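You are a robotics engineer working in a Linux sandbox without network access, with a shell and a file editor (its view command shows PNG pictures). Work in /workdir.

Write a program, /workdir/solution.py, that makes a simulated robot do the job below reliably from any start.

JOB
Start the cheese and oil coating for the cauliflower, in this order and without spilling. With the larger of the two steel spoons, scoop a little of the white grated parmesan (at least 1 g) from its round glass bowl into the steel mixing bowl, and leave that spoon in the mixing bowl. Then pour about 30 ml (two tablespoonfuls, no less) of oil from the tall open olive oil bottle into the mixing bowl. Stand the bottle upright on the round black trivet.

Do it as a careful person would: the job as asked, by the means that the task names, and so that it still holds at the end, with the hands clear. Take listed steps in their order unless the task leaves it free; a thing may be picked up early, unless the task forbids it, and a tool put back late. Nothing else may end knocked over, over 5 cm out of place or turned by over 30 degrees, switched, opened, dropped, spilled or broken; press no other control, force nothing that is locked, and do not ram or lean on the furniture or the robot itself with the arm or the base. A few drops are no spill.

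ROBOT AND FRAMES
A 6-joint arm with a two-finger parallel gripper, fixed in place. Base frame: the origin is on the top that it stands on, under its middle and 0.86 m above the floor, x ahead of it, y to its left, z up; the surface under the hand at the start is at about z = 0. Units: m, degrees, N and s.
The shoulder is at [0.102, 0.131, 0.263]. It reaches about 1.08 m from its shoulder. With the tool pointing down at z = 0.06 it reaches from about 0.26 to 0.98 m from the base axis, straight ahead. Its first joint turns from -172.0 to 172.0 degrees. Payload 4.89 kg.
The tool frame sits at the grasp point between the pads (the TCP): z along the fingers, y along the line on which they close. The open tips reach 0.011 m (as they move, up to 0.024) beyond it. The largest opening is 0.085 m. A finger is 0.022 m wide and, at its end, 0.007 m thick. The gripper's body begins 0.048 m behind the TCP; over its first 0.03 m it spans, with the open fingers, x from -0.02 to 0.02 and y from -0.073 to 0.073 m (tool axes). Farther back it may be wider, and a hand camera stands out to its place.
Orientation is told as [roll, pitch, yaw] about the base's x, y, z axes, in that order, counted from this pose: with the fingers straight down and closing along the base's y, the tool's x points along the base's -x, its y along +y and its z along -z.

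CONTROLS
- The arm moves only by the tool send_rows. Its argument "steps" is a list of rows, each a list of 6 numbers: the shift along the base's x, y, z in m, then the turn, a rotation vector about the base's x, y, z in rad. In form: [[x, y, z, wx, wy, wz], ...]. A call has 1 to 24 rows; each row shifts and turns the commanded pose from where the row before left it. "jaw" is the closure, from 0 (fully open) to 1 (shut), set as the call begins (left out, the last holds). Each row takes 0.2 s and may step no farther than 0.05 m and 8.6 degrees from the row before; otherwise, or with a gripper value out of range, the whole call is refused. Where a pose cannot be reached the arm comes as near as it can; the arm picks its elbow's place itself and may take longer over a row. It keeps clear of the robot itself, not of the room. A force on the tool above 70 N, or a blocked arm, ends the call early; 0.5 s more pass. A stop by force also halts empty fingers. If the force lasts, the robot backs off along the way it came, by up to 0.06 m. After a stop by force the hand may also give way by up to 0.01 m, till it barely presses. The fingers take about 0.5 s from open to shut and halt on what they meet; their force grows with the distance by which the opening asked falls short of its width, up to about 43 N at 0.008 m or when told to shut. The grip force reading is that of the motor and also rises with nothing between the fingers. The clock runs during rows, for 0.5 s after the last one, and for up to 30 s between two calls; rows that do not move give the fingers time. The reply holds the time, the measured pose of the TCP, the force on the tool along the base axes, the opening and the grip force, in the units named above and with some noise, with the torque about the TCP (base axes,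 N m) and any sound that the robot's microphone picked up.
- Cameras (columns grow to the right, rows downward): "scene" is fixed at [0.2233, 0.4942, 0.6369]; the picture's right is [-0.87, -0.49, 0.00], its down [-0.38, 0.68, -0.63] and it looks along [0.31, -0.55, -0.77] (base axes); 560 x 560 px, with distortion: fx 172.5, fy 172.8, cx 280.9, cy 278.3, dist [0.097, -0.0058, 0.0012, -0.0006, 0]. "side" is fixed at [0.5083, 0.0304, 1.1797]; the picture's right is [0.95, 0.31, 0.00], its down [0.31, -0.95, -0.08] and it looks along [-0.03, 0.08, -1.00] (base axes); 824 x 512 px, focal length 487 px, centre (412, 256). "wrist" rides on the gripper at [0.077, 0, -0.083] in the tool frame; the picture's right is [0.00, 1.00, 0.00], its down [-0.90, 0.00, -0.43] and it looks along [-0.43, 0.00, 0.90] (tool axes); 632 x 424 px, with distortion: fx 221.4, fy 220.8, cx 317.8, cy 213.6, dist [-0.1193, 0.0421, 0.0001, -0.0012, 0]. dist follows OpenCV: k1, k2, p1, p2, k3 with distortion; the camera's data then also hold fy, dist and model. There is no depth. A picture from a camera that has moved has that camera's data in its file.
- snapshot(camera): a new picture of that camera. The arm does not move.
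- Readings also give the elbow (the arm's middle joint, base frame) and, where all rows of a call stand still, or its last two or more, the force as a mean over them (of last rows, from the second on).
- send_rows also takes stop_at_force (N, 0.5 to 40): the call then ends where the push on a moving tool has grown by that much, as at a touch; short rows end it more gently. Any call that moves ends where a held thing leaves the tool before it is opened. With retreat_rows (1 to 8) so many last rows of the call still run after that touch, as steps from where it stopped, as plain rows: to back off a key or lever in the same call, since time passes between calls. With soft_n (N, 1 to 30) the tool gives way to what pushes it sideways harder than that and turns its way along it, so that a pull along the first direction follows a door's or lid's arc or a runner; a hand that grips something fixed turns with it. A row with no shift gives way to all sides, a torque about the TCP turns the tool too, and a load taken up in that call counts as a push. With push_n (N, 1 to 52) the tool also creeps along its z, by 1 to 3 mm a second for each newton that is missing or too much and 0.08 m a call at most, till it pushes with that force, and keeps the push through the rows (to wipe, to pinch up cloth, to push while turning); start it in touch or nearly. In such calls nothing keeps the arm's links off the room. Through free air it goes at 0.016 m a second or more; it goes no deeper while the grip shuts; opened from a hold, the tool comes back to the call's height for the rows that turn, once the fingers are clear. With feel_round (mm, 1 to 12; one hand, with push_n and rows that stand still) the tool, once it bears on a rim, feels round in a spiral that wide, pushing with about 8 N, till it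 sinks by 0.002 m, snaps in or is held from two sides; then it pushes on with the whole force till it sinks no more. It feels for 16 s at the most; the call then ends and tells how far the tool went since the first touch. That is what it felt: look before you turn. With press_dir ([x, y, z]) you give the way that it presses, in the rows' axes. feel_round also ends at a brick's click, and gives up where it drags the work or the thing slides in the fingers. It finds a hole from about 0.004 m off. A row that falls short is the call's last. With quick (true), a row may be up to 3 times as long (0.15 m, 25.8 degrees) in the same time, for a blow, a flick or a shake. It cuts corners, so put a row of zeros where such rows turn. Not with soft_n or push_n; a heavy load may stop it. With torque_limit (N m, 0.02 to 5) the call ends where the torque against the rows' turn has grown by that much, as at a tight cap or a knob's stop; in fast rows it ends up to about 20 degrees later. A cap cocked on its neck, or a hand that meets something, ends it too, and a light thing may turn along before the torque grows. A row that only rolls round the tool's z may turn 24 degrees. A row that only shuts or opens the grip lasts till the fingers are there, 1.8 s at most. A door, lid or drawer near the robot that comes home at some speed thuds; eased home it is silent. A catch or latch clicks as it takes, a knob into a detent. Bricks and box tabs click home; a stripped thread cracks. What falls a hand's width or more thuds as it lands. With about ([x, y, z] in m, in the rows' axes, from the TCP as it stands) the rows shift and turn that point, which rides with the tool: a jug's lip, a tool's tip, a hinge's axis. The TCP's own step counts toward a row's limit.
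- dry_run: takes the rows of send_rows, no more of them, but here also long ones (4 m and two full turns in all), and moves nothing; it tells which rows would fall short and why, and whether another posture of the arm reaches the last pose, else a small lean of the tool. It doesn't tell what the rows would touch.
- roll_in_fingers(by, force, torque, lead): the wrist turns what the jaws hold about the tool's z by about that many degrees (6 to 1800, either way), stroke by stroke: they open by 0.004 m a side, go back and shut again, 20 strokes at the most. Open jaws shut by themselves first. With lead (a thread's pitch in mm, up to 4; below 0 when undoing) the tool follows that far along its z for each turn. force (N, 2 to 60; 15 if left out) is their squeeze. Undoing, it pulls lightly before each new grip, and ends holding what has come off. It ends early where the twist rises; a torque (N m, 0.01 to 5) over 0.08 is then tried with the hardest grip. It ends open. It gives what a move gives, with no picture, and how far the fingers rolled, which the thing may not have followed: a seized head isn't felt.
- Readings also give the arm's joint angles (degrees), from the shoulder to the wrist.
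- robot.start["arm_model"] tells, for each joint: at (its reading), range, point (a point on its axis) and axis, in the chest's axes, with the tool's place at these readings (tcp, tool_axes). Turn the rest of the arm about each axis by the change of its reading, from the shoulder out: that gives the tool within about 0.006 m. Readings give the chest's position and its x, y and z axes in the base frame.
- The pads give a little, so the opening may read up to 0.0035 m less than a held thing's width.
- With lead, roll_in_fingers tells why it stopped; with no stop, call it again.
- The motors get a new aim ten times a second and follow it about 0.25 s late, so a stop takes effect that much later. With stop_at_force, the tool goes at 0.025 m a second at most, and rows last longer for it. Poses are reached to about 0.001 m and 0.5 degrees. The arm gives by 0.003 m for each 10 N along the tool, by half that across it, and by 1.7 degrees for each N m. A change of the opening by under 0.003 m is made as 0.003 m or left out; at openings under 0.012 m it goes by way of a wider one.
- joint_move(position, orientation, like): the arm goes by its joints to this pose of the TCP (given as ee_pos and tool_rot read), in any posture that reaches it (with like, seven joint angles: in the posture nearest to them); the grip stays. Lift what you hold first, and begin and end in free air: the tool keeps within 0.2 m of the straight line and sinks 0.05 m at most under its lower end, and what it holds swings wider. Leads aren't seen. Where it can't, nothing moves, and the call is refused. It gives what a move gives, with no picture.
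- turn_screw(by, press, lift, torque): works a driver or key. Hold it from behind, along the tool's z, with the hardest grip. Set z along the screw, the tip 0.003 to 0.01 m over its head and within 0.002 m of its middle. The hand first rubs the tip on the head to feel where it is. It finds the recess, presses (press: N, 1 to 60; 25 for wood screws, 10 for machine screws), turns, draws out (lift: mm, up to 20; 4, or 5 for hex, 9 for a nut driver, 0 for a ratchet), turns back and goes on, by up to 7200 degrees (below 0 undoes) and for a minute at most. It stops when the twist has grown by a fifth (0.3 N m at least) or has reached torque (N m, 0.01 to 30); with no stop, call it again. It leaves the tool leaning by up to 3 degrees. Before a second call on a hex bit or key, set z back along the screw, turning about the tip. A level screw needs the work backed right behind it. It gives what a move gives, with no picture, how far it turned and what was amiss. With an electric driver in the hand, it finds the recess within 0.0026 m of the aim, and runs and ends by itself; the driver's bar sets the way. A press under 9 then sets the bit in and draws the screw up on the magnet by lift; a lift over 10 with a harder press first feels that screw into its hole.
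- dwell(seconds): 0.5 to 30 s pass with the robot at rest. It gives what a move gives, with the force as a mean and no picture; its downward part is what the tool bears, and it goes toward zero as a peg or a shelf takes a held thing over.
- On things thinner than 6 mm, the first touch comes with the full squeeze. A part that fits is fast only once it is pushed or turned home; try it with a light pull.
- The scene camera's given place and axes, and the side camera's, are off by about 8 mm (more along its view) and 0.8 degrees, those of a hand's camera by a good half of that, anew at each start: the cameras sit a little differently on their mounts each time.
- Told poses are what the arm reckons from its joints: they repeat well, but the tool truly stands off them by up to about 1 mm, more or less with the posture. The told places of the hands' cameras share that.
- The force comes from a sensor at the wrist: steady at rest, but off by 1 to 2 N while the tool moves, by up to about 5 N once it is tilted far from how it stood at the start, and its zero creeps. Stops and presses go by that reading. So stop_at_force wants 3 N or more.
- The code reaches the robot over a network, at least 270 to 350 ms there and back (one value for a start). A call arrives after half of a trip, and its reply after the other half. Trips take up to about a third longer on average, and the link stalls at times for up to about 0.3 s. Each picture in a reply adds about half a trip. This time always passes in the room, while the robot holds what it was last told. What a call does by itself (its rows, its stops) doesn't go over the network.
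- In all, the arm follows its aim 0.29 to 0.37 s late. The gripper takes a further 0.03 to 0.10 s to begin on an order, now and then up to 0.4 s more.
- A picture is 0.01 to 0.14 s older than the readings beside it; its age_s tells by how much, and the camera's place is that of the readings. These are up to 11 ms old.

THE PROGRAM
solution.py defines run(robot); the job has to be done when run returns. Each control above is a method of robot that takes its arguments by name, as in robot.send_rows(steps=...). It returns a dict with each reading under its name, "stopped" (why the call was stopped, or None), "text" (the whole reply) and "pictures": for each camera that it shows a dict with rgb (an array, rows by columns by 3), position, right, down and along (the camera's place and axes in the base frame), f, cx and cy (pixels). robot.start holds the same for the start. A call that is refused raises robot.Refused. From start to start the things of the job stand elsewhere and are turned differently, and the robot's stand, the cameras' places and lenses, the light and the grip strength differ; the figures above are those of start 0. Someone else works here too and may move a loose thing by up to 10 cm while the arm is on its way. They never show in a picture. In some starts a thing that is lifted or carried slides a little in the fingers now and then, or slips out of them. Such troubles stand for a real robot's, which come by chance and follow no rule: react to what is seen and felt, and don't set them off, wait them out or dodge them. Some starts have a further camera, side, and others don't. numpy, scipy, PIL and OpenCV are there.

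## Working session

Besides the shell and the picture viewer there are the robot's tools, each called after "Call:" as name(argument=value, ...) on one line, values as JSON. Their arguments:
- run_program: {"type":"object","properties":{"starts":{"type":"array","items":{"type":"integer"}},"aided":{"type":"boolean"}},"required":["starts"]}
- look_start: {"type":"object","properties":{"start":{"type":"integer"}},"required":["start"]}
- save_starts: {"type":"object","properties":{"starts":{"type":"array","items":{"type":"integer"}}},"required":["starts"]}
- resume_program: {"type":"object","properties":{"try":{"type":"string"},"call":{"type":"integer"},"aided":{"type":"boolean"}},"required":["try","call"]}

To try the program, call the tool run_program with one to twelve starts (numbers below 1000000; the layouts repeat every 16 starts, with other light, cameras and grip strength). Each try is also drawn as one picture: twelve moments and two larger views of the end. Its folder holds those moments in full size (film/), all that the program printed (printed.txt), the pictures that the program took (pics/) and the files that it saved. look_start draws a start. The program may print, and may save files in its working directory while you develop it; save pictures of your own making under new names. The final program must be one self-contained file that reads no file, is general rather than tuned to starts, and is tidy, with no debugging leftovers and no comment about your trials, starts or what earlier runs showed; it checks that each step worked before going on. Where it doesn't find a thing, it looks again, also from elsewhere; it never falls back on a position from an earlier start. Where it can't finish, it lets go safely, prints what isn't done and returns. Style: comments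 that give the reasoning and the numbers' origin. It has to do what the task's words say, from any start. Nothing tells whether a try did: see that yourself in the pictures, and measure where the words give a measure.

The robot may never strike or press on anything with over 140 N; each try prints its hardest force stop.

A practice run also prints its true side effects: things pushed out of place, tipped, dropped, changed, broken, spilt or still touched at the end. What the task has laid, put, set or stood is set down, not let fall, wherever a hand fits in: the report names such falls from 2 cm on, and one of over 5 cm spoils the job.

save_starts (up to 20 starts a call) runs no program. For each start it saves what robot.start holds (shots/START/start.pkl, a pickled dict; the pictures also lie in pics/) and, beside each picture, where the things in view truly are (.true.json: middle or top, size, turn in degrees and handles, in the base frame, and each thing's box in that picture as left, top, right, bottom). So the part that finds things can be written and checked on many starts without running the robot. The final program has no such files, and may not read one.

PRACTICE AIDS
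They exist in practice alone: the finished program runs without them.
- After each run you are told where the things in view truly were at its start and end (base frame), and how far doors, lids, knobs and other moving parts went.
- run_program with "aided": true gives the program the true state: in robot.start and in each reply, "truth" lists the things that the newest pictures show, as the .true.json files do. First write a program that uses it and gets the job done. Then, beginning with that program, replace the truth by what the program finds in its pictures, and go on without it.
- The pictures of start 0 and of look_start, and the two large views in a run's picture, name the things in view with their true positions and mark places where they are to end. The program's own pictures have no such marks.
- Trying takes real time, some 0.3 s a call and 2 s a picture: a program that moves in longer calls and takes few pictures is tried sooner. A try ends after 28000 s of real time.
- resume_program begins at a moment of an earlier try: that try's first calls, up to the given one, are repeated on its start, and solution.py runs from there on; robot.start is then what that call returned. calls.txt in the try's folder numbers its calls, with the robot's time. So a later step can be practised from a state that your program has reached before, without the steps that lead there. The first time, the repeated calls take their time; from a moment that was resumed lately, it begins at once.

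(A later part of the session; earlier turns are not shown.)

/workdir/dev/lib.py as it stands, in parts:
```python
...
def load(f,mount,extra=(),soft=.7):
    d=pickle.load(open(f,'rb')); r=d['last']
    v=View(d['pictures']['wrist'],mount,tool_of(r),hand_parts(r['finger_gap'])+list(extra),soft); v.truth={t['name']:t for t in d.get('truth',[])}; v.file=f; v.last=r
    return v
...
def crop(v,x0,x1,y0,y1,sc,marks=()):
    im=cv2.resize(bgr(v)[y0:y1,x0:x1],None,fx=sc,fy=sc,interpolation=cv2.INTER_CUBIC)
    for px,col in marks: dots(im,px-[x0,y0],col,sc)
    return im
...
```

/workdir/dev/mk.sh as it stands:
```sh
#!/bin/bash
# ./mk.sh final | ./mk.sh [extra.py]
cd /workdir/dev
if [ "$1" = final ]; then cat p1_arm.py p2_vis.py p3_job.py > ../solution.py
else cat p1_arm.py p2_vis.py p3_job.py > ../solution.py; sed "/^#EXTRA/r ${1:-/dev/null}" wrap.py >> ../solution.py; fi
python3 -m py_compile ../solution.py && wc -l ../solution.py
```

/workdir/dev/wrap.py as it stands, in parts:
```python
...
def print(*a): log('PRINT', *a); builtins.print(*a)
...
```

```bash
cd /workdir/runs; for d in 031_start* 037_start* 039_start*; do echo $d $(grep -o "t=[0-9.]* real=[0-9]*" $d/log.txt 2>/dev/null | tail -1) $(date -r $d/solution.py +%T) $(date -r $d/pics/000_wrist.png +%T) $(date -r $d/printed.txt +%T); done; grep -E "PORTION|CHEESE|GRAMS" 039_start385/log.txt 039_start410/log.txt| cut -c1-120
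```

```text
031_start382 t=309.9 real=1551 04:38:12 00:00:00 05:04:08
031_start383 t=349.6 real=1463 04:38:54 00:00:00 05:03:21
031_start384 t=894.4 real=2689 04:39:53 00:00:00 05:24:46
031_start385 t=285.6 real=1284 04:38:12 00:00:00 04:59:41
031_start386 t=289.7 real=1431 04:38:52 00:00:00 05:02:47
031_start387 t=397.1 real=1871 04:38:58 00:00:00 05:10:12
031_start388 t=298.2 real=1521 04:38:07 00:00:00 05:03:32
031_start389 t=341.2 real=1299 04:39:54 00:00:00 05:01:37
031_start390 t=375.3 real=1698 04:39:48 00:00:00 05:08:10
031_start391 t=299.7 real=1747 04:39:00 00:00:00 05:08:10
031_start392 t=276.9 real=1369 04:38:12 00:00:00 05:01:06
031_start393 t=478.7 real=2039 04:39:52 00:00:00 05:13:55
037_start406 09:21:24 00:00:00 09:35:06
037_start407 09:21:21 00:00:00 09:41:23
037_start408 09:21:49 00:00:00 09:34:56
037_start409 09:21:24 00:00:00 09:36:41
037_start410 09:21:47 00:00:00 11:34:37
037_start411 09:21:24 00:00:00 09:36:35
039_start381 t=299.0 real=1015 11:54:36 00:00:00 12:11:34
039_start385 t=425.0 real=1405 11:54:35 00:00:00 12:18:04
039_start410 t=711.6 real=2133 11:54:36 00:00:00 12:30:12
039_start385/log.txt:    GRAMS 0.00 off 1.1 mm 0.1 deg
039_start385/log.txt:    GRAMS 0.00 off 1.1 mm 0.8 deg
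039_start385/log.txt:    GRAMS 0.00 off 1.3 mm 1.4 deg
039_start385/log.txt:    GRAMS 0.00 off 1.7 mm 1.9 deg
039_start385/log.txt:    GRAMS 0.00 off 1.4 mm 1.7 deg
039_start385/log.txt:    GRAMS 2.41 off 1.1 mm 3.5 deg
039_start385/log.txt:    GRAMS 2.70 off 1.8 mm 1.6 deg
039_start385/log.txt:    GRAMS 2.58 off 2.0 mm 1.0 deg
039_start385/log.txt:    GRAMS 0.87 off 2.0 mm 1.2 deg
039_start385/log.txt:    GRAMS 0.94 off 2.0 mm 1.3 deg
039_start385/log.txt:    CHEESE 1.47
039_start385/log.txt:    GRAMS 1.23 off 1.4 mm 2.2 deg
039_start385/log.txt:    GRAMS 1.36 off 1.5 mm 2.6 deg
039_start385/log.txt:    GRAMS 1.37 off 2.0 mm 2.5 deg
039_start385/log.txt:    GRAMS 1.41 off 2.1 mm 1.8 deg
039_start385/log.txt:    GRAMS 1.40 off 1.1 mm 1.8 deg
039_start385/log.txt:    GRAMS 0.00 off 1.7 mm 1.8 deg
039_start385/log.txt:    CHEESE 2.84
039_start385/log.txt:    PORTION measured 24.0 expected 20.0 poured 24.0 clinging 45.6
039_start385/log.txt:    PORTION measured 9.6 expected 9.7 poured 33.6 clinging 45.8
039_start385/log.txt:    PORTION measured 5.1 expected 4.0 poured 38.7 clinging 42.7
039_start410/log.txt:    GRAMS 0.00 off 1.6 mm 1.1 deg
039_start410/log.txt:    GRAMS 0.00 off 1.2 mm 2.1 deg
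039_start410/log.txt:    GRAMS 0.00 off 1.1 mm 2.6 deg
039_start410/log.txt:    GRAMS 1.23 off 1.1 mm 2.5 deg
039_start410/log.txt:    GRAMS 1.04 off 1.5 mm 1.9 deg
039_start410/log.txt:    GRAMS 1.04 off 1.9 mm 1.7 deg
039_start410/log.txt:    GRAMS 0.00 off 1.1 mm 2.1 deg
039_start410/log.txt:    CHEESE 1.04
039_start410/log.txt:    GRAMS 0.00 off 1.1 mm 2.1 deg
039_start410/log.txt:    GRAMS 0.00 off 1.1 mm 2.5 deg
039_start410/log.txt:    GRAMS 0.87 off 1.2 mm 3.4 deg
039_start410/log.txt:    GRAMS 0.73 off 1.3 mm 3.5 deg
039_start410/log.txt:    GRAMS 1.02 off 2.3 mm 10.1 deg
039_start410/log.txt:    GRAMS 0.15 off 2.6 mm 9.2 deg
039_start410/log.txt:    CHEESE 1.77
039_start410/log.txt:    GRAMS 0.28 off 4.6 mm 14.2 deg
039_start410/log.txt:    GRAMS 0.00 off 1.5 mm 1.3 deg
039_start410/log.txt:    GRAMS 0.00 off 3.7 mm 3.9 deg
039_start410/log.txt:    GRAMS 0.00 off 3.7 mm 5.3 deg
039_start410/log.txt:    GRAMS 0.59 off 2.6 mm 3.3 deg
039_start410/log.txt:    GRAMS 0.59 off 1.7 mm 5.7 deg
039_start410/log.txt:    GRAMS 0.67 off 1.9 mm 5.4 deg
039_start410/log.txt:    GRAMS 0.00 off 3.4 mm 4.4 deg
039_start410/log.txt:    CHEESE 2.36
039_start410/log.txt:    PORTION measured 17.9 expected 20.0 poured 17.9 clinging 52.4
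039_start410/log.txt:    PORTION measured 14.9 expected 14.3 poured 32.8 clinging 51.6
039_start410/log.txt:    PORTION measured 3.8 expected 4.0 poured 36.6 clinging 52.3
```

```bash
cd /workdir/dev; ./mk.sh final; cp ../solution.py final_v15.py; diff final_v14.py final_v15.py; python3 -m pyflakes ../solution.py 2>&1 | head -3
```

```text
1883 ../solution.py
208a209
>         self.refusals = 0                                 # dry runs in a row that fell short
225c226
<         """Whether the path keeps clear of the robot's own mast and shoulder.
---
>         """Whether the robot finds that the path keeps clear of its own body.
234c235,239
<         return 'would fall short' not in self.robot.dry_run(steps=self.rows([path[i] for i in picks]))
---
>         refused = 'would fall short' in self.robot.dry_run(steps=self.rows([path[i] for i in picks]))
>         self.refusals = self.refusals + 1 if refused else 0
>         if self.refusals > 120:               # three ways each to 40 poses
>             raise Trouble('the arm finds no way from where it is')
>         return not refused
267,269c272,279
<         if not self.follow(path, speed, spin, **options):
<             stopped = self.reply['stopped']
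<             raise Trouble(f'the arm was stopped ({stopped})') if stopped else Mishap('the arm fell short')
---
>         start = self.aim
>         if self.follow(path, speed, spin, **options):
>             return
>         if self.reply['stopped']:
>             raise Trouble(f"the arm was stopped ({self.reply['stopped']})")
>         if "robot's body" in self.reply['text']:          # so close to it, hardly any other way is open
>             self.retrace([start, *path])
>         raise Mishap('the arm fell short')
984c994,995
< ROBOT_FOOT = [(0.02, 0.0, 0.19, 0.11), (0.06, 0.0, 0.075, 0.33)]    # its plate and its column
---
> # The robot's own plate, column and mast, as upright cylinders (x, y, radius, height).
> ROBOT_BODY = [(0.02, 0.0, 0.19, 0.11), (0.06, 0.0, 0.075, 0.33), (-0.086, -0.168, 0.03, 1.0)]
1034,1035c1045,1046
<         """Upright cylinders round the robot's foot, the spoon and all that stands taller than the clutter."""
<         posts = list(ROBOT_FOOT)
---
>         """Upright cylinders round the robot's body, the spoon and all that stands taller than the clutter."""
>         posts = list(ROBOT_BODY)
1400a1412
>     If the spoon slides on the way, the hand's path shifts with it, so that is checked again on arrival.
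1406c1418
<     for _ in range(3):
---
>     for _ in range(4):
1417,1418c1429,1432
<             return way, grams
<     raise Trouble(f'the {bowl} does not show under the spoon')
---
>             path = spoon_path(worker, bowl, keys, *way)
>             if worker.room(path, without=[bowl], floor=-1) > -0.02 and worker.arm.reaches(path):
>                 return way, grams
>     raise Trouble(f'the spoon does not get over the {bowl}')
python3.13: No module named pyflakes
```

Call:
run_program(starts=[412,413,414,415,416,417,418,419,420,421,422,426])

```text
start 412: the program ran to its end; ended at 411 s after 227 calls; force stops 0; side effects: none; picture: runs/040_start412/film.png
truly, at the start (base frame, m): spoon middle [0.68, 0.001, 0.009], turned -23.0 degrees; parmesan bowl middle [0.188, 0.353, 0.022], turned 1.0 degrees; small mixing bowl middle [0.391, -0.103, 0.039], turned 122.0 degrees; olive oil bottle middle [0.852, 0.194, 0.144], turned -104.0 degrees; trivet middle [0.66, 0.19, 0.009], turned 0.0 degrees; glass oil cup middle [0.451, 0.328, 0.022], turned 0.0 degrees; garlic dish middle [0.587, 0.326, 0.012], turned -3.0 degrees; butter pat middle [0.335, 0.332, 0.016]; butter pat middle [0.311, 0.354, 0.022]; butter bowl middle [0.319, 0.33, 0.021], turned 0.0 degrees; butter pat middle [0.307, 0.319, 0.011]; seasoning dish middle [0.468, 0.132, 0.012], turned -1.0 degrees; pepper dish middle [0.348, 0.138, 0.012], turned 0.0 degrees; potted succulent middle [0.716, 0.598, 0.071], turned 0.0 degrees
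truly, at the end (base frame, m): spoon middle [0.407, -0.143, 0.058], turned 105.0 degrees; parmesan bowl middle [0.188, 0.353, 0.022], turned 1.0 degrees; small mixing bowl middle [0.391, -0.103, 0.039], turned 123.0 degrees; olive oil bottle middle [0.66, 0.188, 0.162], turned -83.0 degrees; trivet middle [0.66, 0.19, 0.009], turned 0.0 degrees; seasoning dish middle [0.468, 0.132, 0.012], turned -1.0 degrees; pepper dish middle [0.348, 0.138, 0.012], turned 0.0 degrees; glass oil cup middle [0.451, 0.328, 0.022], turned 0.0 degrees; garlic dish middle [0.587, 0.326, 0.012], turned -3.0 degrees; salt dish middle [0.24, 0.14, 0.012], turned -1.0 degrees; butter pat middle [0.335, 0.332, 0.016]; butter bowl middle [0.319, 0.33, 0.021], turned 0.0 degrees; butter pat middle [0.311, 0.354, 0.022]; teaspoon middle [0.83, 0.125, 0.007], turned 4.0 degrees; lid middle [0.86, -0.05, 0.01], turned 0.0 degrees
truly, parts that move: dial turns from 0 (shut) to 355 (open) degrees: 0 at the start, 0 to 0 on the way, 0 at the end
Trying again: the bottle has slid in the fingers
Done, with about 2.0 g of cheese and 35 ml of oil as the camera gauges them.

start 413: the program ran to its end; ended at 442 s after 238 calls; force stops 0; side effects: none; picture: runs/040_start413/film.png
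truly, at the start (base frame, m): spoon middle [0.357, -0.52, 0.009], turned -136.0 degrees; parmesan bowl middle [0.386, 0.109, 0.022], turned -42.0 degrees; small mixing bowl middle [0.208, -0.311, 0.039], turned 166.0 degrees; olive oil bottle middle [0.751, -0.423, 0.144], turned -43.0 degrees; trivet middle [0.521, -0.364, 0.009], turned 49.0 degrees; lid middle [0.573, -0.643, 0.01], turned -45.0 degrees; seasoning dish middle [0.424, -0.238, 0.012], turned -46.0 degrees
truly, at the end (base frame, m): spoon middle [0.185, -0.35, 0.058], turned 73.0 degrees; parmesan bowl middle [0.386, 0.109, 0.022], turned -42.0 degrees; small mixing bowl middle [0.208, -0.311, 0.039], turned 166.0 degrees; olive oil bottle middle [0.518, -0.361, 0.162], turned -58.0 degrees; trivet middle [0.521, -0.364, 0.009], turned 49.0 degrees; seasoning dish middle [0.424, -0.238, 0.012], turned -46.0 degrees; pepper dish middle [0.344, -0.149, 0.012], turned -45.0 degrees; glass oil cup middle [0.551, -0.086, 0.022], turned -45.0 degrees; garlic dish middle [0.645, -0.184, 0.012], turned -47.0 degrees; butter pat middle [0.472, -0.002, 0.016]; butter bowl middle [0.459, 0.008, 0.021], turned -45.0 degrees; butter pat middle [0.442, 0.008, 0.011]; salt dish middle [0.269, -0.071, 0.012], turned -46.0 degrees; butter pat middle [0.47, 0.031, 0.022]; teaspoon middle [0.675, -0.498, 0.007], turned -41.0 degrees; lid middle [0.573, -0.643, 0.01], turned -45.0 degrees
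truly, parts that move: dial turns from 0 (shut) to 355 (open) degrees: 0 at the start, 0 to 0 on the way, 0 at the end
Trying again: the bottle has slid in the fingers
Done, with about 2.4 g of cheese and 38 ml of oil as the camera gauges them.

start 414: the program ran to its end; ended at 347 s after 187 calls; force stops 0; side effects: none; picture: runs/040_start414/film.png
truly, at the start (base frame, m): spoon middle [0.687, -0.581, 0.009], turned 139.0 degrees; parmesan bowl middle [0.695, -0.073, 0.022], turned -45.0 degrees; small mixing bowl middle [0.458, -0.516, 0.039], turned -142.0 degrees; olive oil bottle middle [0.719, -0.798, 0.144], turned 115.0 degrees; trivet middle [0.919, -0.509, 0.009], turned -45.0 degrees; salt dish middle [0.587, -0.247, 0.012], turned -46.0 degrees; pepper dish middle [0.662, -0.326, 0.012], turned -45.0 degrees
truly, at the end (base frame, m): spoon middle [0.472, -0.557, 0.058], turned 115.0 degrees; parmesan bowl middle [0.695, -0.073, 0.022], turned -45.0 degrees; small mixing bowl middle [0.458, -0.516, 0.039], turned -143.0 degrees; olive oil bottle middle [0.921, -0.511, 0.162], turned 148.0 degrees; trivet middle [0.919, -0.509, 0.009], turned -45.0 degrees; seasoning dish middle [0.743, -0.415, 0.012], turned -46.0 degrees; garlic dish middle [0.963, -0.361, 0.012], turned -48.0 degrees; glass oil cup middle [0.869, -0.263, 0.022], turned -45.0 degrees; pepper dish middle [0.662, -0.326, 0.012], turned -45.0 degrees; butter pat middle [0.79, -0.179, 0.016]; butter bowl middle [0.777, -0.169, 0.021], turned -45.0 degrees; butter pat middle [0.761, -0.168, 0.011]; salt dish middle [0.587, -0.247, 0.012], turned -46.0 degrees; butter pat middle [0.788, -0.146, 0.022]; teaspoon middle [0.993, -0.675, 0.007],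 turned -41.0 degrees; lid middle [0.891, -0.82, 0.01], turned -45.0 degrees
truly, parts that move: dial turns from 0 (shut) to 355 (open) degrees: 0 at the start, 0 to 0 on the way, 0 at the end
Done, with about 2.2 g of cheese and 35 ml of oil as the camera gauges them.

start 415: the program ran to its end; ended at 301 s after 166 calls; force stops 0; side effects: none; picture: runs/040_start415/film.png
truly, at the start (base frame, m): spoon middle [0.603, 0.026, 0.009], turned 27.0 degrees; parmesan bowl middle [0.193, 0.34, 0.022], turned 0.0 degrees; small mixing bowl middle [0.386, -0.054, 0.039], turned -1.0 degrees; olive oil bottle middle [0.863, 0.039, 0.144], turned 17.0 degrees; trivet middle [0.66, 0.19, 0.009], turned 0.0 degrees
truly, at the end (base frame, m): spoon middle [0.359, -0.089, 0.058], turned 63.0 degrees; parmesan bowl middle [0.193, 0.34, 0.022], turned 0.0 degrees; small mixing bowl middle [0.386, -0.054, 0.039], turned -1.0 degrees; olive oil bottle middle [0.661, 0.191, 0.162], turned 18.0 degrees; trivet middle [0.66, 0.19, 0.009], turned 0.0 degrees; seasoning dish middle [0.468, 0.132, 0.012], turned -1.0 degrees; garlic dish middle [0.587, 0.326, 0.012], turned -3.0 degrees; pepper dish middle [0.348, 0.138, 0.012], turned 0.0 degrees; glass oil cup middle [0.451, 0.328, 0.022], turned 0.0 degrees; butter pat middle [0.335, 0.332, 0.016]; teaspoon middle [0.83, 0.125, 0.007], turned 4.0 degrees; butter bowl middle [0.319, 0.33, 0.021], turned 0.0 degrees; butter pat middle [0.307, 0.319, 0.011]; salt dish middle [0.24, 0.14, 0.012], turned -1.0 degrees; butter pat middle [0.311, 0.354, 0.022]; lid middle [0.86, -0.05, 0.01], turned 0.0 degrees
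Done, with about 2.5 g of cheese and 36 ml of oil as the camera gauges them.

start 416: the program ran to its end; ended at 298 s after 154 calls; force stops 0; side effects: none; picture: runs/040_start416/film.png
truly, at the start (base frame, m): spoon middle [0.63, -0.067, 0.009], turned -167.0 degrees; parmesan bowl middle [0.193, 0.34, 0.022], turned 0.0 degrees; small mixing bowl middle [0.411, -0.087, 0.039], turned -88.0 degrees; olive oil bottle middle [0.868, -0.128, 0.144], turned -15.0 degrees; trivet middle [0.65, 0.171, 0.009], turned -89.0 degrees; seasoning dish middle [0.468, 0.132, 0.012], turned -1.0 degrees; glass oil cup middle [0.451, 0.328, 0.022], turned 0.0 degrees; garlic dish middle [0.587, 0.326, 0.012], turned -3.0 degrees; pepper dish middle [0.348, 0.138, 0.012], turned 0.0 degrees; butter pat middle [0.335, 0.332, 0.016]; butter bowl middle [0.319, 0.33, 0.021], turned 0.0 degrees; butter pat middle [0.307, 0.319, 0.011]; butter pat middle [0.311, 0.354, 0.022]; salt dish middle [0.24, 0.14, 0.012], turned -1.0 degrees; teaspoon middle [0.83, 0.125, 0.007], turned 4.0 degrees
truly, at the end (base frame, m): spoon middle [0.42, -0.129, 0.058], turned 97.0 degrees; parmesan bowl middle [0.193, 0.34, 0.022], turned 0.0 degrees; small mixing bowl middle [0.411, -0.087, 0.039], turned -88.0 degrees; olive oil bottle middle [0.649, 0.177, 0.162], turned 17.0 degrees; trivet middle [0.65, 0.171, 0.009], turned -89.0 degrees; seasoning dish middle [0.468, 0.132, 0.012], turned -1.0 degrees; garlic dish middle [0.587, 0.326, 0.012], turned -3.0 degrees; glass oil cup middle [0.451, 0.328, 0.022], turned 0.0 degrees; pepper dish middle [0.348, 0.138, 0.012], turned 0.0 degrees; butter pat middle [0.335, 0.332, 0.016]; butter bowl middle [0.319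, 0.33, 0.021], turned 0.0 degrees; butter pat middle [0.311, 0.354, 0.022]; salt dish middle [0.24, 0.14, 0.012], turned -1.0 degrees; teaspoon middle [0.83, 0.125, 0.007], turned 4.0 degrees; lid middle [0.86, -0.05, 0.01], turned 0.0 degrees; whisk middle [0.965, 0.23, 0.023], turned 92.0 degrees
truly, parts that move: dial turns from 0 (shut) to 355 (open) degrees: 0 at the start, 0 to 0 on the way, 0 at the end
Done, with about 3.7 g of cheese and 37 ml of oil as the camera gauges them.

start 417: the program ran to its end; ended at 502 s after 274 calls; force stops 0; side effects: none; picture: runs/040_start417/film.png
truly, at the start (base frame, m): spoon middle [0.376, -0.484, 0.009], turned -54.0 degrees; parmesan bowl middle [0.377, 0.103, 0.022], turned -45.0 degrees; small mixing bowl middle [0.21, -0.305, 0.039], turned -33.0 degrees; olive oil bottle middle [0.659, -0.671, 0.144], turned -125.0 degrees; trivet middle [0.533, -0.329, 0.009], turned -46.0 degrees; glass oil cup middle [0.551, -0.086, 0.022], turned -45.0 degrees; butter pat middle [0.472, -0.002, 0.016]; butter pat middle [0.47, 0.031, 0.022]; butter bowl middle [0.459, 0.008, 0.021], turned -45.0 degrees; butter pat middle [0.442, 0.008, 0.011]; garlic dish middle [0.645, -0.184, 0.012], turned -47.0 degrees; seasoning dish middle [0.424, -0.238, 0.012], turned -46.0 degrees; pepper dish middle [0.344, -0.149, 0.012], turned -45.0 degrees
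truly, at the end (base frame, m): spoon middle [0.184, -0.338, 0.058], turned 52.0 degrees; parmesan bowl middle [0.377, 0.103, 0.022], turned -45.0 degrees; small mixing bowl middle [0.211, -0.305, 0.039], turned -55.0 degrees; olive oil bottle middle [0.536, -0.329, 0.162], turned -125.0 degrees; trivet middle [0.533, -0.329, 0.009], turned -46.0 degrees; seasoning dish middle [0.424, -0.238, 0.012], turned -46.0 degrees; pepper dish middle [0.344, -0.149, 0.012], turned -45.0 degrees; glass oil cup middle [0.551, -0.086, 0.022], turned -45.0 degrees; garlic dish middle [0.645, -0.184, 0.012], turned -47.0 degrees; salt dish middle [0.269, -0.071, 0.012], turned -46.0 degrees; butter pat middle [0.472, -0.002, 0.016]; butter bowl middle [0.459, 0.008, 0.021], turned -45.0 degrees; butter pat middle [0.442, 0.008, 0.011]; butter pat middle [0.47, 0.031, 0.022]; teaspoon middle [0.675, -0.498, 0.007], turned -41.0 degrees; lid middle [0.573, -0.643, 0.01], turned -45.0 degrees
truly, parts that move: dial turns from 0 (shut) to 355 (open) degrees: 0 at the start, 0 to 0 on the way, 0 at the end
Trying again: the held thing has slipped
Done, with about 1.9 g of cheese and 36 ml of oil as the camera gauges them.

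start 418: the program ran to its end; ended at 455 s after 241 calls; force stops 0; side effects: none; picture: runs/040_start418/film.png
truly, at the start (base frame, m): spoon middle [0.544, -0.626, 0.009], turned -9.0 degrees; parmesan bowl middle [0.624, -0.003, 0.022], turned -45.0 degrees; small mixing bowl middle [0.457, -0.372, 0.039], turned 106.0 degrees; olive oil bottle middle [0.781, -0.69, 0.144], turned 121.0 degrees; trivet middle [0.779, -0.429, 0.009], turned 46.0 degrees
truly, at the end (base frame, m): spoon middle [0.44, -0.462, 0.057], turned 127.0 degrees; parmesan bowl middle [0.624, -0.003, 0.022], turned -45.0 degrees; small mixing bowl middle [0.417, -0.426, 0.039], turned 106.0 degrees; olive oil bottle middle [0.775, -0.43, 0.162], turned 149.0 degrees; trivet middle [0.779, -0.429, 0.009], turned 46.0 degrees; seasoning dish middle [0.672, -0.344, 0.012], turned -46.0 degrees; pepper dish middle [0.591, -0.255, 0.012], turned -45.0 degrees; glass oil cup middle [0.799, -0.193, 0.022], turned -45.0 degrees; garlic dish middle [0.893, -0.29, 0.012], turned -48.0 degrees; salt dish middle [0.517, -0.177, 0.012], turned -46.0 degrees; butter pat middle [0.719, -0.108, 0.016]; butter bowl middle [0.706, -0.098, 0.021], turned -45.0 degrees; butter pat middle [0.69, -0.098, 0.011]; butter pat middle [0.718, -0.075, 0.022]; teaspoon middle [0.923, -0.605, 0.007], turned -41.0 degrees; lid middle [0.82, -0.75, 0.01], turned -45.0 degrees
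truly, parts that move: dial turns from 0 (shut) to 355 (open) degrees: 0 at the start, 0 to 0 on the way, 0 at the end
Done, with about 2.7 g of cheese and 36 ml of oil as the camera gauges them.

start 419: the program ran to its end; ended at 412 s after 218 calls; force stops 0; side effects: none; picture: runs/040_start419/film.png
truly, at the start (base frame, m): spoon middle [0.908, -0.067, 0.009], turned -124.0 degrees; parmesan bowl middle [0.493, 0.39, 0.022], turned 0.0 degrees; small mixing bowl middle [0.658, -0.027, 0.039], turned -74.0 degrees; olive oil bottle middle [1.06, 0.032, 0.144], turned 116.0 degrees; trivet middle [0.916, 0.211, 0.009], turned -99.0 degrees
truly, at the end (base frame, m): spoon middle [0.62, -0.049, 0.058], turned 29.0 degrees; parmesan bowl middle [0.493, 0.39, 0.022], turned 0.0 degrees; small mixing bowl middle [0.658, -0.027, 0.039], turned -74.0 degrees; olive oil bottle middle [0.917, 0.213, 0.162], turned 104.0 degrees; trivet middle [0.916, 0.211, 0.009], turned -99.0 degrees; seasoning dish middle [0.768, 0.182, 0.012], turned -1.0 degrees; pepper dish middle [0.648, 0.188, 0.012], turned 0.0 degrees; glass oil cup middle [0.751, 0.378, 0.022], turned 0.0 degrees; garlic dish middle [0.887, 0.376, 0.012], turned -3.0 degrees; salt dish middle [0.54, 0.19, 0.012], turned -1.0 degrees; butter pat middle [0.635, 0.382, 0.016]; butter bowl middle [0.619, 0.38, 0.021], turned 0.0 degrees; butter pat middle [0.607, 0.369, 0.011]; butter pat middle [0.611, 0.404, 0.022]; teaspoon middle [1.13, 0.175, 0.007], turned 4.0 degrees; lid middle [1.16, 0.0, 0.01], turned 0.0 degrees
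truly, parts that move: dial turns from 0 (shut) to 355 (open) degrees: 0 at the start, 0 to 0 on the way, 0 at the end
Done, with about 1.9 g of cheese and 36 ml of oil as the camera gauges them.

start 420: the program ran to its end; ended at 314 s after 163 calls; force stops 0; side effects: none; picture: runs/040_start420/film.png
truly, at the start (base frame, m): spoon middle [0.585, -0.069, 0.009], turned 131.0 degrees; parmesan bowl middle [0.193, 0.34, 0.022], turned 0.0 degrees; small mixing bowl middle [0.368, -0.121, 0.039], turned 151.0 degrees; olive oil bottle middle [0.847, 0.051, 0.144], turned -124.0 degrees; trivet middle [0.66, 0.19, 0.009], turned 0.0 degrees; seasoning dish middle [0.468, 0.132, 0.012], turned -1.0 degrees; pepper dish middle [0.348, 0.138, 0.012], turned 0.0 degrees; salt dish middle [0.24, 0.14, 0.012], turned -1.0 degrees; glass oil cup middle [0.451, 0.328, 0.022], turned 0.0 degrees; butter pat middle [0.335, 0.332, 0.016]; butter bowl middle [0.319, 0.33, 0.021], turned 0.0 degrees; butter pat middle [0.307, 0.319, 0.011]; butter pat middle [0.311, 0.354, 0.022]; garlic dish middle [0.587, 0.326, 0.012], turned -3.0 degrees
truly, at the end (base frame, m): spoon middle [0.339, -0.153, 0.057], turned 55.0 degrees; parmesan bowl middle [0.193, 0.34, 0.022], turned 0.0 degrees; small mixing bowl middle [0.368, -0.121, 0.039], turned 150.0 degrees; olive oil bottle middle [0.662, 0.193, 0.162], turned -73.0 degrees; trivet middle [0.66, 0.19, 0.009], turned 0.0 degrees; seasoning dish middle [0.468, 0.132, 0.012], turned -1.0 degrees; garlic dish middle [0.587, 0.326, 0.012], turned -3.0 degrees; pepper dish middle [0.348, 0.138, 0.012], turned 0.0 degrees; glass oil cup middle [0.451, 0.328, 0.022], turned 0.0 degrees; butter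 pat middle [0.335, 0.332, 0.016]; teaspoon middle [0.83, 0.125, 0.007], turned 4.0 degrees; butter bowl middle [0.319, 0.33, 0.021], turned 0.0 degrees; butter pat middle [0.307, 0.319, 0.011]; salt dish middle [0.24, 0.14, 0.012], turned -1.0 degrees; butter pat middle [0.311, 0.354, 0.022]; lid middle [0.86, -0.05, 0.01], turned 0.0 degrees
Done, with about 2.2 g of cheese and 35 ml of oil as the camera gauges them.

start 421: the program ran to its end; ended at 296 s after 163 calls; force stops 0; side effects: none; picture: runs/040_start421/film.png
truly, at the start (base frame, m): spoon middle [0.684, -0.072, 0.009], turned -80.0 degrees; parmesan bowl middle [0.193, 0.34, 0.022], turned 0.0 degrees; small mixing bowl middle [0.384, -0.039, 0.039], turned 8.0 degrees; olive oil bottle middle [0.853, 0.034, 0.144], turned 14.0 degrees; trivet middle [0.66, 0.19, 0.009], turned 0.0 degrees; seasoning dish middle [0.468, 0.132, 0.012], turned -1.0 degrees
truly, at the end (base frame, m): spoon middle [0.363, -0.077, 0.058], turned 60.0 degrees; parmesan bowl middle [0.193, 0.34, 0.022], turned 0.0 degrees; small mixing bowl middle [0.384, -0.039, 0.039], turned 8.0 degrees; olive oil bottle middle [0.658, 0.193, 0.162], turned 18.0 degrees; trivet middle [0.66, 0.19, 0.009], turned 0.0 degrees; seasoning dish middle [0.468, 0.132, 0.012], turned -1.0 degrees; garlic dish middle [0.587, 0.326, 0.012], turned -3.0 degrees; pepper dish middle [0.348, 0.138, 0.012], turned 0.0 degrees; glass oil cup middle [0.451, 0.328, 0.022], turned 0.0 degrees; butter pat middle [0.335, 0.332, 0.016]; butter bowl middle [0.319, 0.33, 0.021], turned 0.0 degrees; teaspoon middle [0.83, 0.125, 0.007], turned 4.0 degrees; butter pat middle [0.307, 0.319, 0.011]; salt dish middle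 [0.24, 0.14, 0.012], turned -1.0 degrees; butter pat middle [0.311, 0.354, 0.022]; lid middle [0.86, -0.05, 0.01], turned 0.0 degrees
Done, with about 2.9 g of cheese and 36 ml of oil as the camera gauges them.

start 422: the program ran to its end; ended at 378 s after 202 calls; force stops 0; side effects: none; picture: runs/040_start422/film.png
truly, at the start (base frame, m): spoon middle [0.597, -0.006, 0.009], turned -119.0 degrees; parmesan bowl middle [0.193, 0.34, 0.022], turned 0.0 degrees; small mixing bowl middle [0.383, -0.104, 0.039], turned -71.0 degrees; olive oil bottle middle [0.845, 0.032, 0.144], turned -105.0 degrees; trivet middle [0.66, 0.19, 0.009], turned 0.0 degrees
truly, at the end (base frame, m): spoon middle [0.393, -0.146, 0.058], turned 98.0 degrees; parmesan bowl middle [0.193, 0.34, 0.022], turned 0.0 degrees; small mixing bowl middle [0.383, -0.104, 0.039], turned -71.0 degrees; olive oil bottle middle [0.661, 0.191, 0.162], turned -73.0 degrees; trivet middle [0.66, 0.19, 0.009], turned 0.0 degrees; seasoning dish middle [0.468, 0.132, 0.012], turned -1.0 degrees; garlic dish middle [0.587, 0.326, 0.012], turned -3.0 degrees; glass oil cup middle [0.451, 0.328, 0.022], turned 0.0 degrees; pepper dish middle [0.348, 0.138, 0.012], turned 0.0 degrees; butter pat middle [0.335, 0.332, 0.016]; butter bowl middle [0.319, 0.33, 0.021], turned 0.0 degrees; butter pat middle [0.307, 0.319, 0.011]; butter pat middle [0.311, 0.354, 0.022]; teaspoon middle [0.83, 0.125, 0.007], turned 4.0 degrees; salt dish middle [0.24, 0.14, 0.012], turned -1.0 degrees; lid middle [0.86, -0.05, 0.01], turned 0.0 degrees
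truly, parts that move: dial turns from 0 (shut) to 355 (open) degrees: 0 at the start, 0 to 0 on the way, 0 at the end
Done, with about 2.0 g of cheese and 38 ml of oil as the camera gauges them.

start 426: the program ran to its end; ended at 353 s after 183 calls; force stops 0; side effects: none; picture: runs/040_start426/film.png
truly, at the start (base frame, m): spoon middle [0.451, -0.52, 0.009], turned 20.0 degrees; parmesan bowl middle [0.377, 0.103, 0.022], turned -45.0 degrees; small mixing bowl middle [0.216, -0.286, 0.039], turned 167.0 degrees; olive oil bottle middle [0.637, -0.677, 0.144], turned 61.0 degrees; trivet middle [0.601, -0.332, 0.009], turned -45.0 degrees; butter bowl middle [0.459, 0.008, 0.021], turned -45.0 degrees; butter pat middle [0.472, -0.002, 0.016]; glass oil cup middle [0.551, -0.086, 0.022], turned -45.0 degrees; butter pat middle [0.47, 0.031, 0.022]; butter pat middle [0.442, 0.008, 0.011]; pepper dish middle [0.344, -0.149, 0.012], turned -45.0 degrees; seasoning dish middle [0.424, -0.238, 0.012], turned -46.0 degrees; salt dish middle [0.269, -0.071, 0.012], turned -46.0 degrees; garlic dish middle [0.645, -0.184, 0.012], turned -47.0 degrees; cauliflower middle [0.262, 0.198, 0.052], turned -45.0 degrees
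truly, at the end (base frame, m): spoon middle [0.17, -0.273, 0.059], turned 2.0 degrees; parmesan bowl middle [0.377, 0.103, 0.022], turned -45.0 degrees; small mixing bowl middle [0.216, -0.286, 0.039], turned 167.0 degrees; olive oil bottle middle [0.606, -0.336, 0.162], turned 57.0 degrees; trivet middle [0.601, -0.332, 0.009], turned -45.0 degrees; seasoning dish middle [0.424, -0.238, 0.012], turned -46.0 degrees; garlic dish middle [0.645, -0.184, 0.012], turned -47.0 degrees; glass oil cup middle [0.551, -0.086, 0.022], turned -45.0 degrees; pepper dish middle [0.344, -0.149, 0.012], turned -45.0 degrees; butter pat middle [0.472, -0.002, 0.016]; butter bowl middle [0.459, 0.008, 0.021], turned -45.0 degrees; butter pat middle [0.442, 0.008, 0.011]; teaspoon middle [0.675, -0.498, 0.007], turned -41.0 degrees; salt dish middle [0.269, -0.071, 0.012], turned -46.0 degrees; butter pat middle [0.47, 0.031, 0.022]; lid middle [0.573, -0.643, 0.01], turned -45.0 degrees
truly, parts that move: dial turns from 0 (shut) to 355 (open) degrees: 0 at the start, 0 to 0 on the way, 0 at the end
Trying again: the fingers shut to 0 mm, which is not the spoon
Done, with about 3.1 g of cheese and 35 ml of oil as the camera gauges them.
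```

```bash
cd /workdir; for s in 417 418; do ls runs/040_start$s/pics | grep wrist.png | cut -c1-3 | tr '\n' ' '; echo; done
cat > dev/t131.py <<'E'
import glob,json,re,sys,numpy as np
from PIL import Image,ImageDraw
B={412:(.391,-.103),413:(.208,-.311),414:(.458,-.516),415:(.386,-.054),416:(.411,-.087),417:(.211,-.305),418:(.417,-.426),419:(.658,-.027),420:(.368,-.121),421:(.384,-.039),422:(.383,-.104),426:(.216,-.286)}
W=Image.new('RGB',(4*380,3*380))
for i,(s,b) in enumerate(B.items()):
    best=None
    fs=sorted(glob.glob('/workdir/runs/040_start%d/pics/*_wrist.json'%s))
    # last picture from straight above the bowl before the hand turns level
    for f in fs[8:]:
        c=json.load(open(f)); d=np.array([*b,0.005])-c['position']; z=d@c['along']
        if c['along'][2]<-.7 and z>0 and np.hypot(*d[:2])<.13 and .17<np.linalg.norm(d)<.45:
            x,y=d@c['right']/z,d@c['down']/z; r=x*x+y*y; k=1+c['dist'][0]*r+c['dist'][1]*r*r
            best=(f,c['cx']+c['f']*x*k,c['cy']+c['f']*y*k,c['f']*.05/z)
    if best:
        f,u,v,h=best; im=Image.open(f[:-4]+'png').convert('RGB').crop((u-h,v-h,u+h,v+h)).resize((380,380),Image.BICUBIC)
        ImageDraw.Draw(im).text((3,3),'%d %s'%(s,f[-14:-11]),fill='red'); W.paste(im,((i%4)*380,(i//4)*380))
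W.save('/tmp/a.png')
E
python3 dev/t131.py
```

```text
000 001 003 007 010 014 017 021 024 029 033 037 042 047 054 059 065 087 090 094 103 107 112 118 123 127 132 137 142 148 152 156 159 163 169 173 176 180 183 187 192 198 207 211 216 220 223 228 230 238 247 249 251 253 255 257 259 264 266 268 272 275 277 281 283 285 290 292 294 299 300 309 312 
000 001 003 008 012 016 019 023 026 031 035 039 044 049 055 059 066 071 075 080 085 092 097 103 108 112 117 119 125 129 136 140 144 150 155 159 164 171 179 184 188 193 196 200 202 207 212 215 217 219 221 223 225 230 232 234 238 241 243 247 249 251 256 258 260 265 266 275 278 
```

View /tmp/a.png

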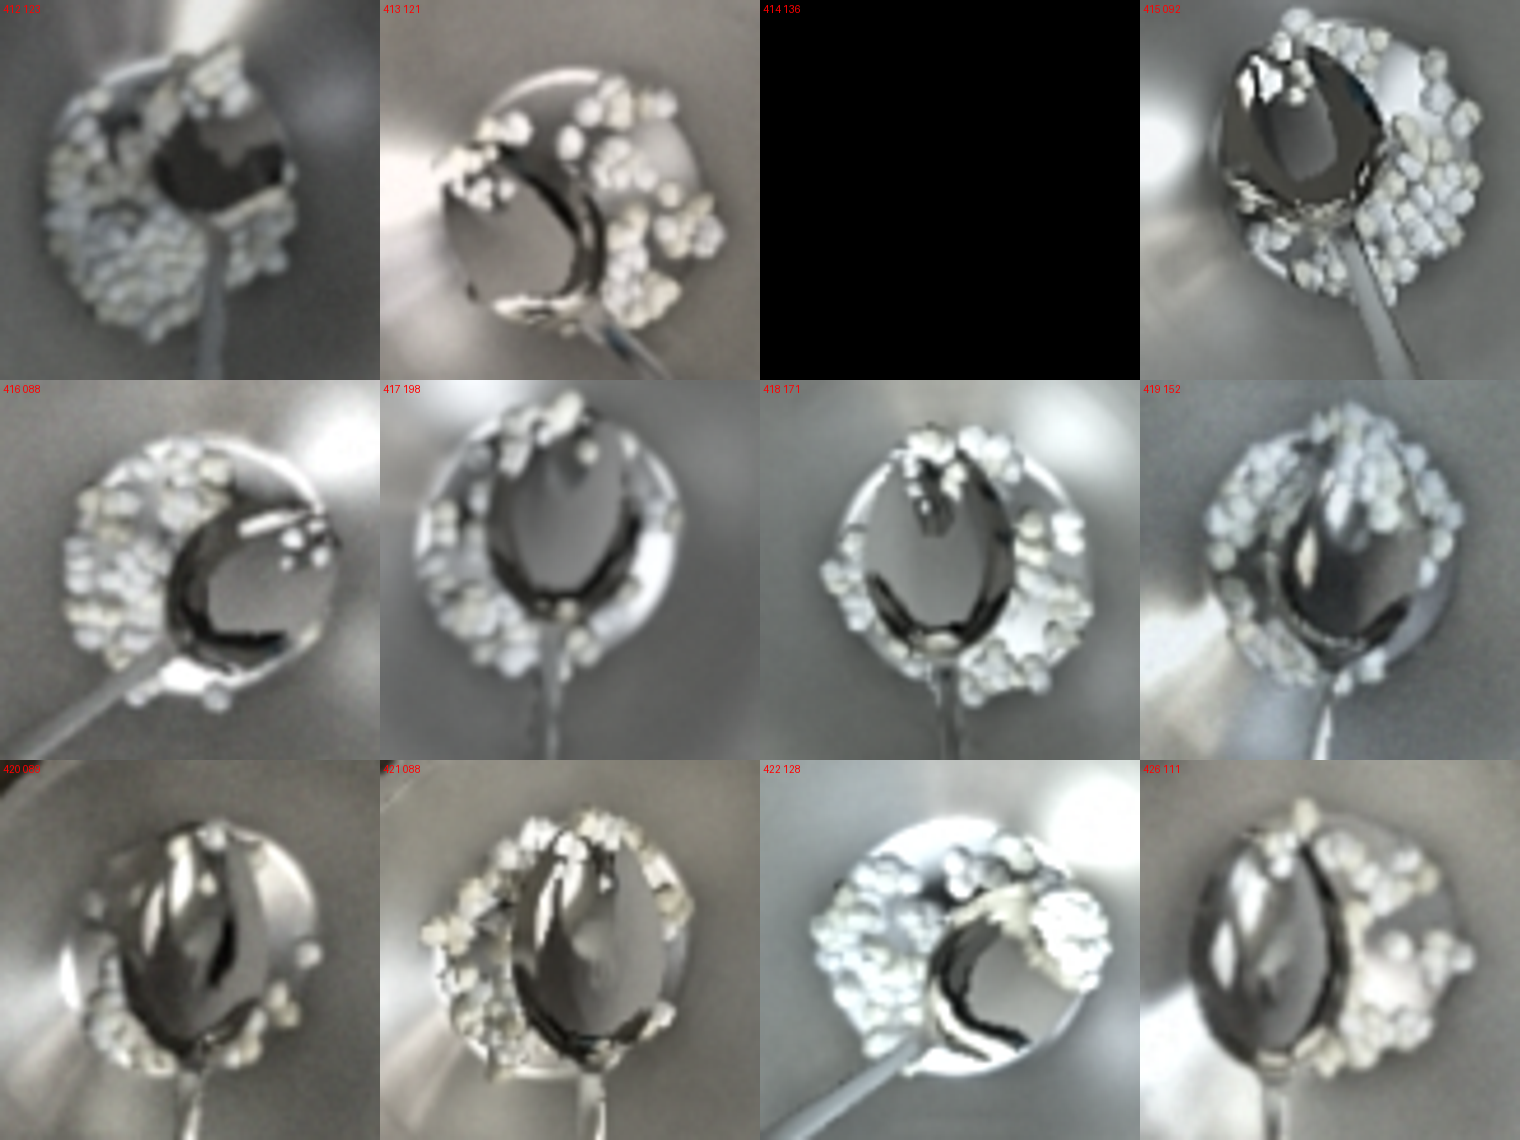

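View /workdir/runs/040_start417/film.png

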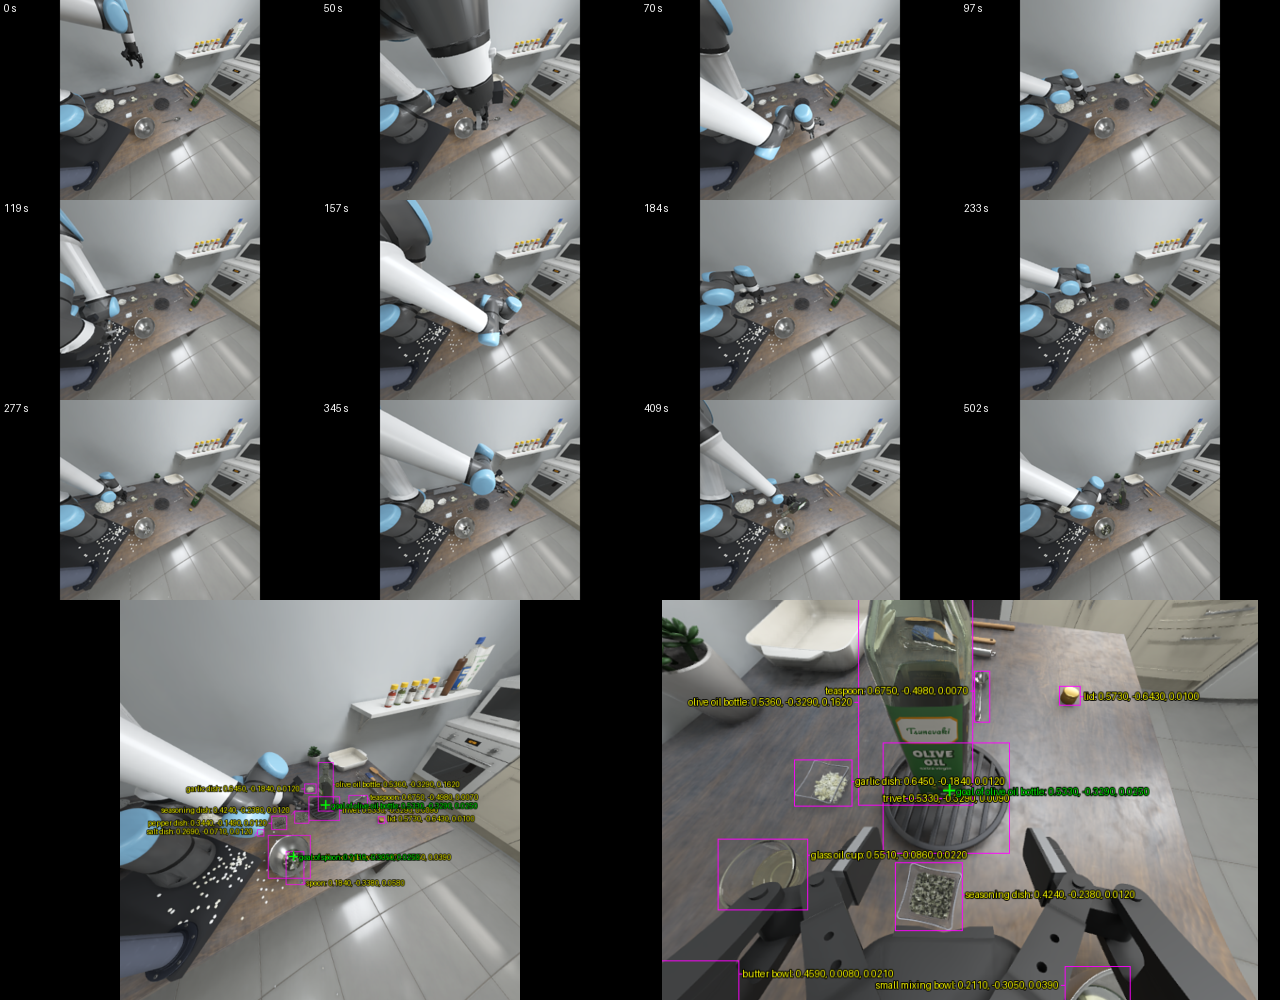

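```bash
cd /workdir; sed -n 50,85p runs/040_start417/calls.txt | tr '\n' ';'; python3 - <<'E'
import glob,json
from PIL import Image,ImageDraw
W=Image.new('RGB',(4*400,3*400))
for i,d in enumerate(sorted(glob.glob('runs/040_start*'))):
    f=sorted(glob.glob(d+'/film/*.png'))[-1]; im=Image.open(f).convert('RGB'); im=im.crop((40,140,440,540)) if im.size[0]>=560 else im
    ImageDraw.Draw(im).text((3,3),d[-3:],fill='red'); W.paste(im,((i%4)*400,(i//4)*400))
W.save('/tmp/a.png'); print(Image.open(f).size)
W=Image.new('RGB',(632*2,424*2))
for i,n in enumerate(('059','065','087','090')):
    W.paste(Image.open('runs/040_start417/pics/%s_wrist.png'%n),((i%2)*632,(i//2)*424)); print(n,json.load(open('runs/040_start417/pics/%s_wrist.json'%n))['position'])
W.save('/tmp/b.png')
E
```

```text
50 101.4 s send_rows;51 105.5 s send_rows;52 109.6 s send_rows;53 110.0 s snapshot;54 111.4 s dry_run;55 111.8 s dry_run;56 115.3 s send_rows;57 118.8 s send_rows;58 120.8 s send_rows;59 122.3 s send_rows;60 124.6 s dry_run;61 124.9 s dry_run;62 129.3 s send_rows;63 131.8 s send_rows;64 140.0 s send_rows;65 141.5 s send_rows;66 142.8 s send_rows;67 145.9 s send_rows;68 146.5 s dry_run;69 148.4 s send_rows;70 148.7 s snapshot;71 153.6 s dry_run;72 155.9 s send_rows;73 156.2 s snapshot;74 157.1 s dry_run;75 160.0 s send_rows;76 160.3 s snapshot;77 162.9 s dry_run;78 163.3 s dry_run;79 165.6 s send_rows;80 170.5 s send_rows;81 172.1 s send_rows;82 174.6 s send_rows;83 174.9 s snapshot;84 176.6 s dry_run;85 177.1 s dry_run;(640, 400)
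059 [0.3707, 0.0832, 0.2024]
065 [0.3735, 0.0835, 0.2025]
087 [0.3131, -0.4065, 0.3793]
090 [0.2289, -0.4868, 0.1992]
```

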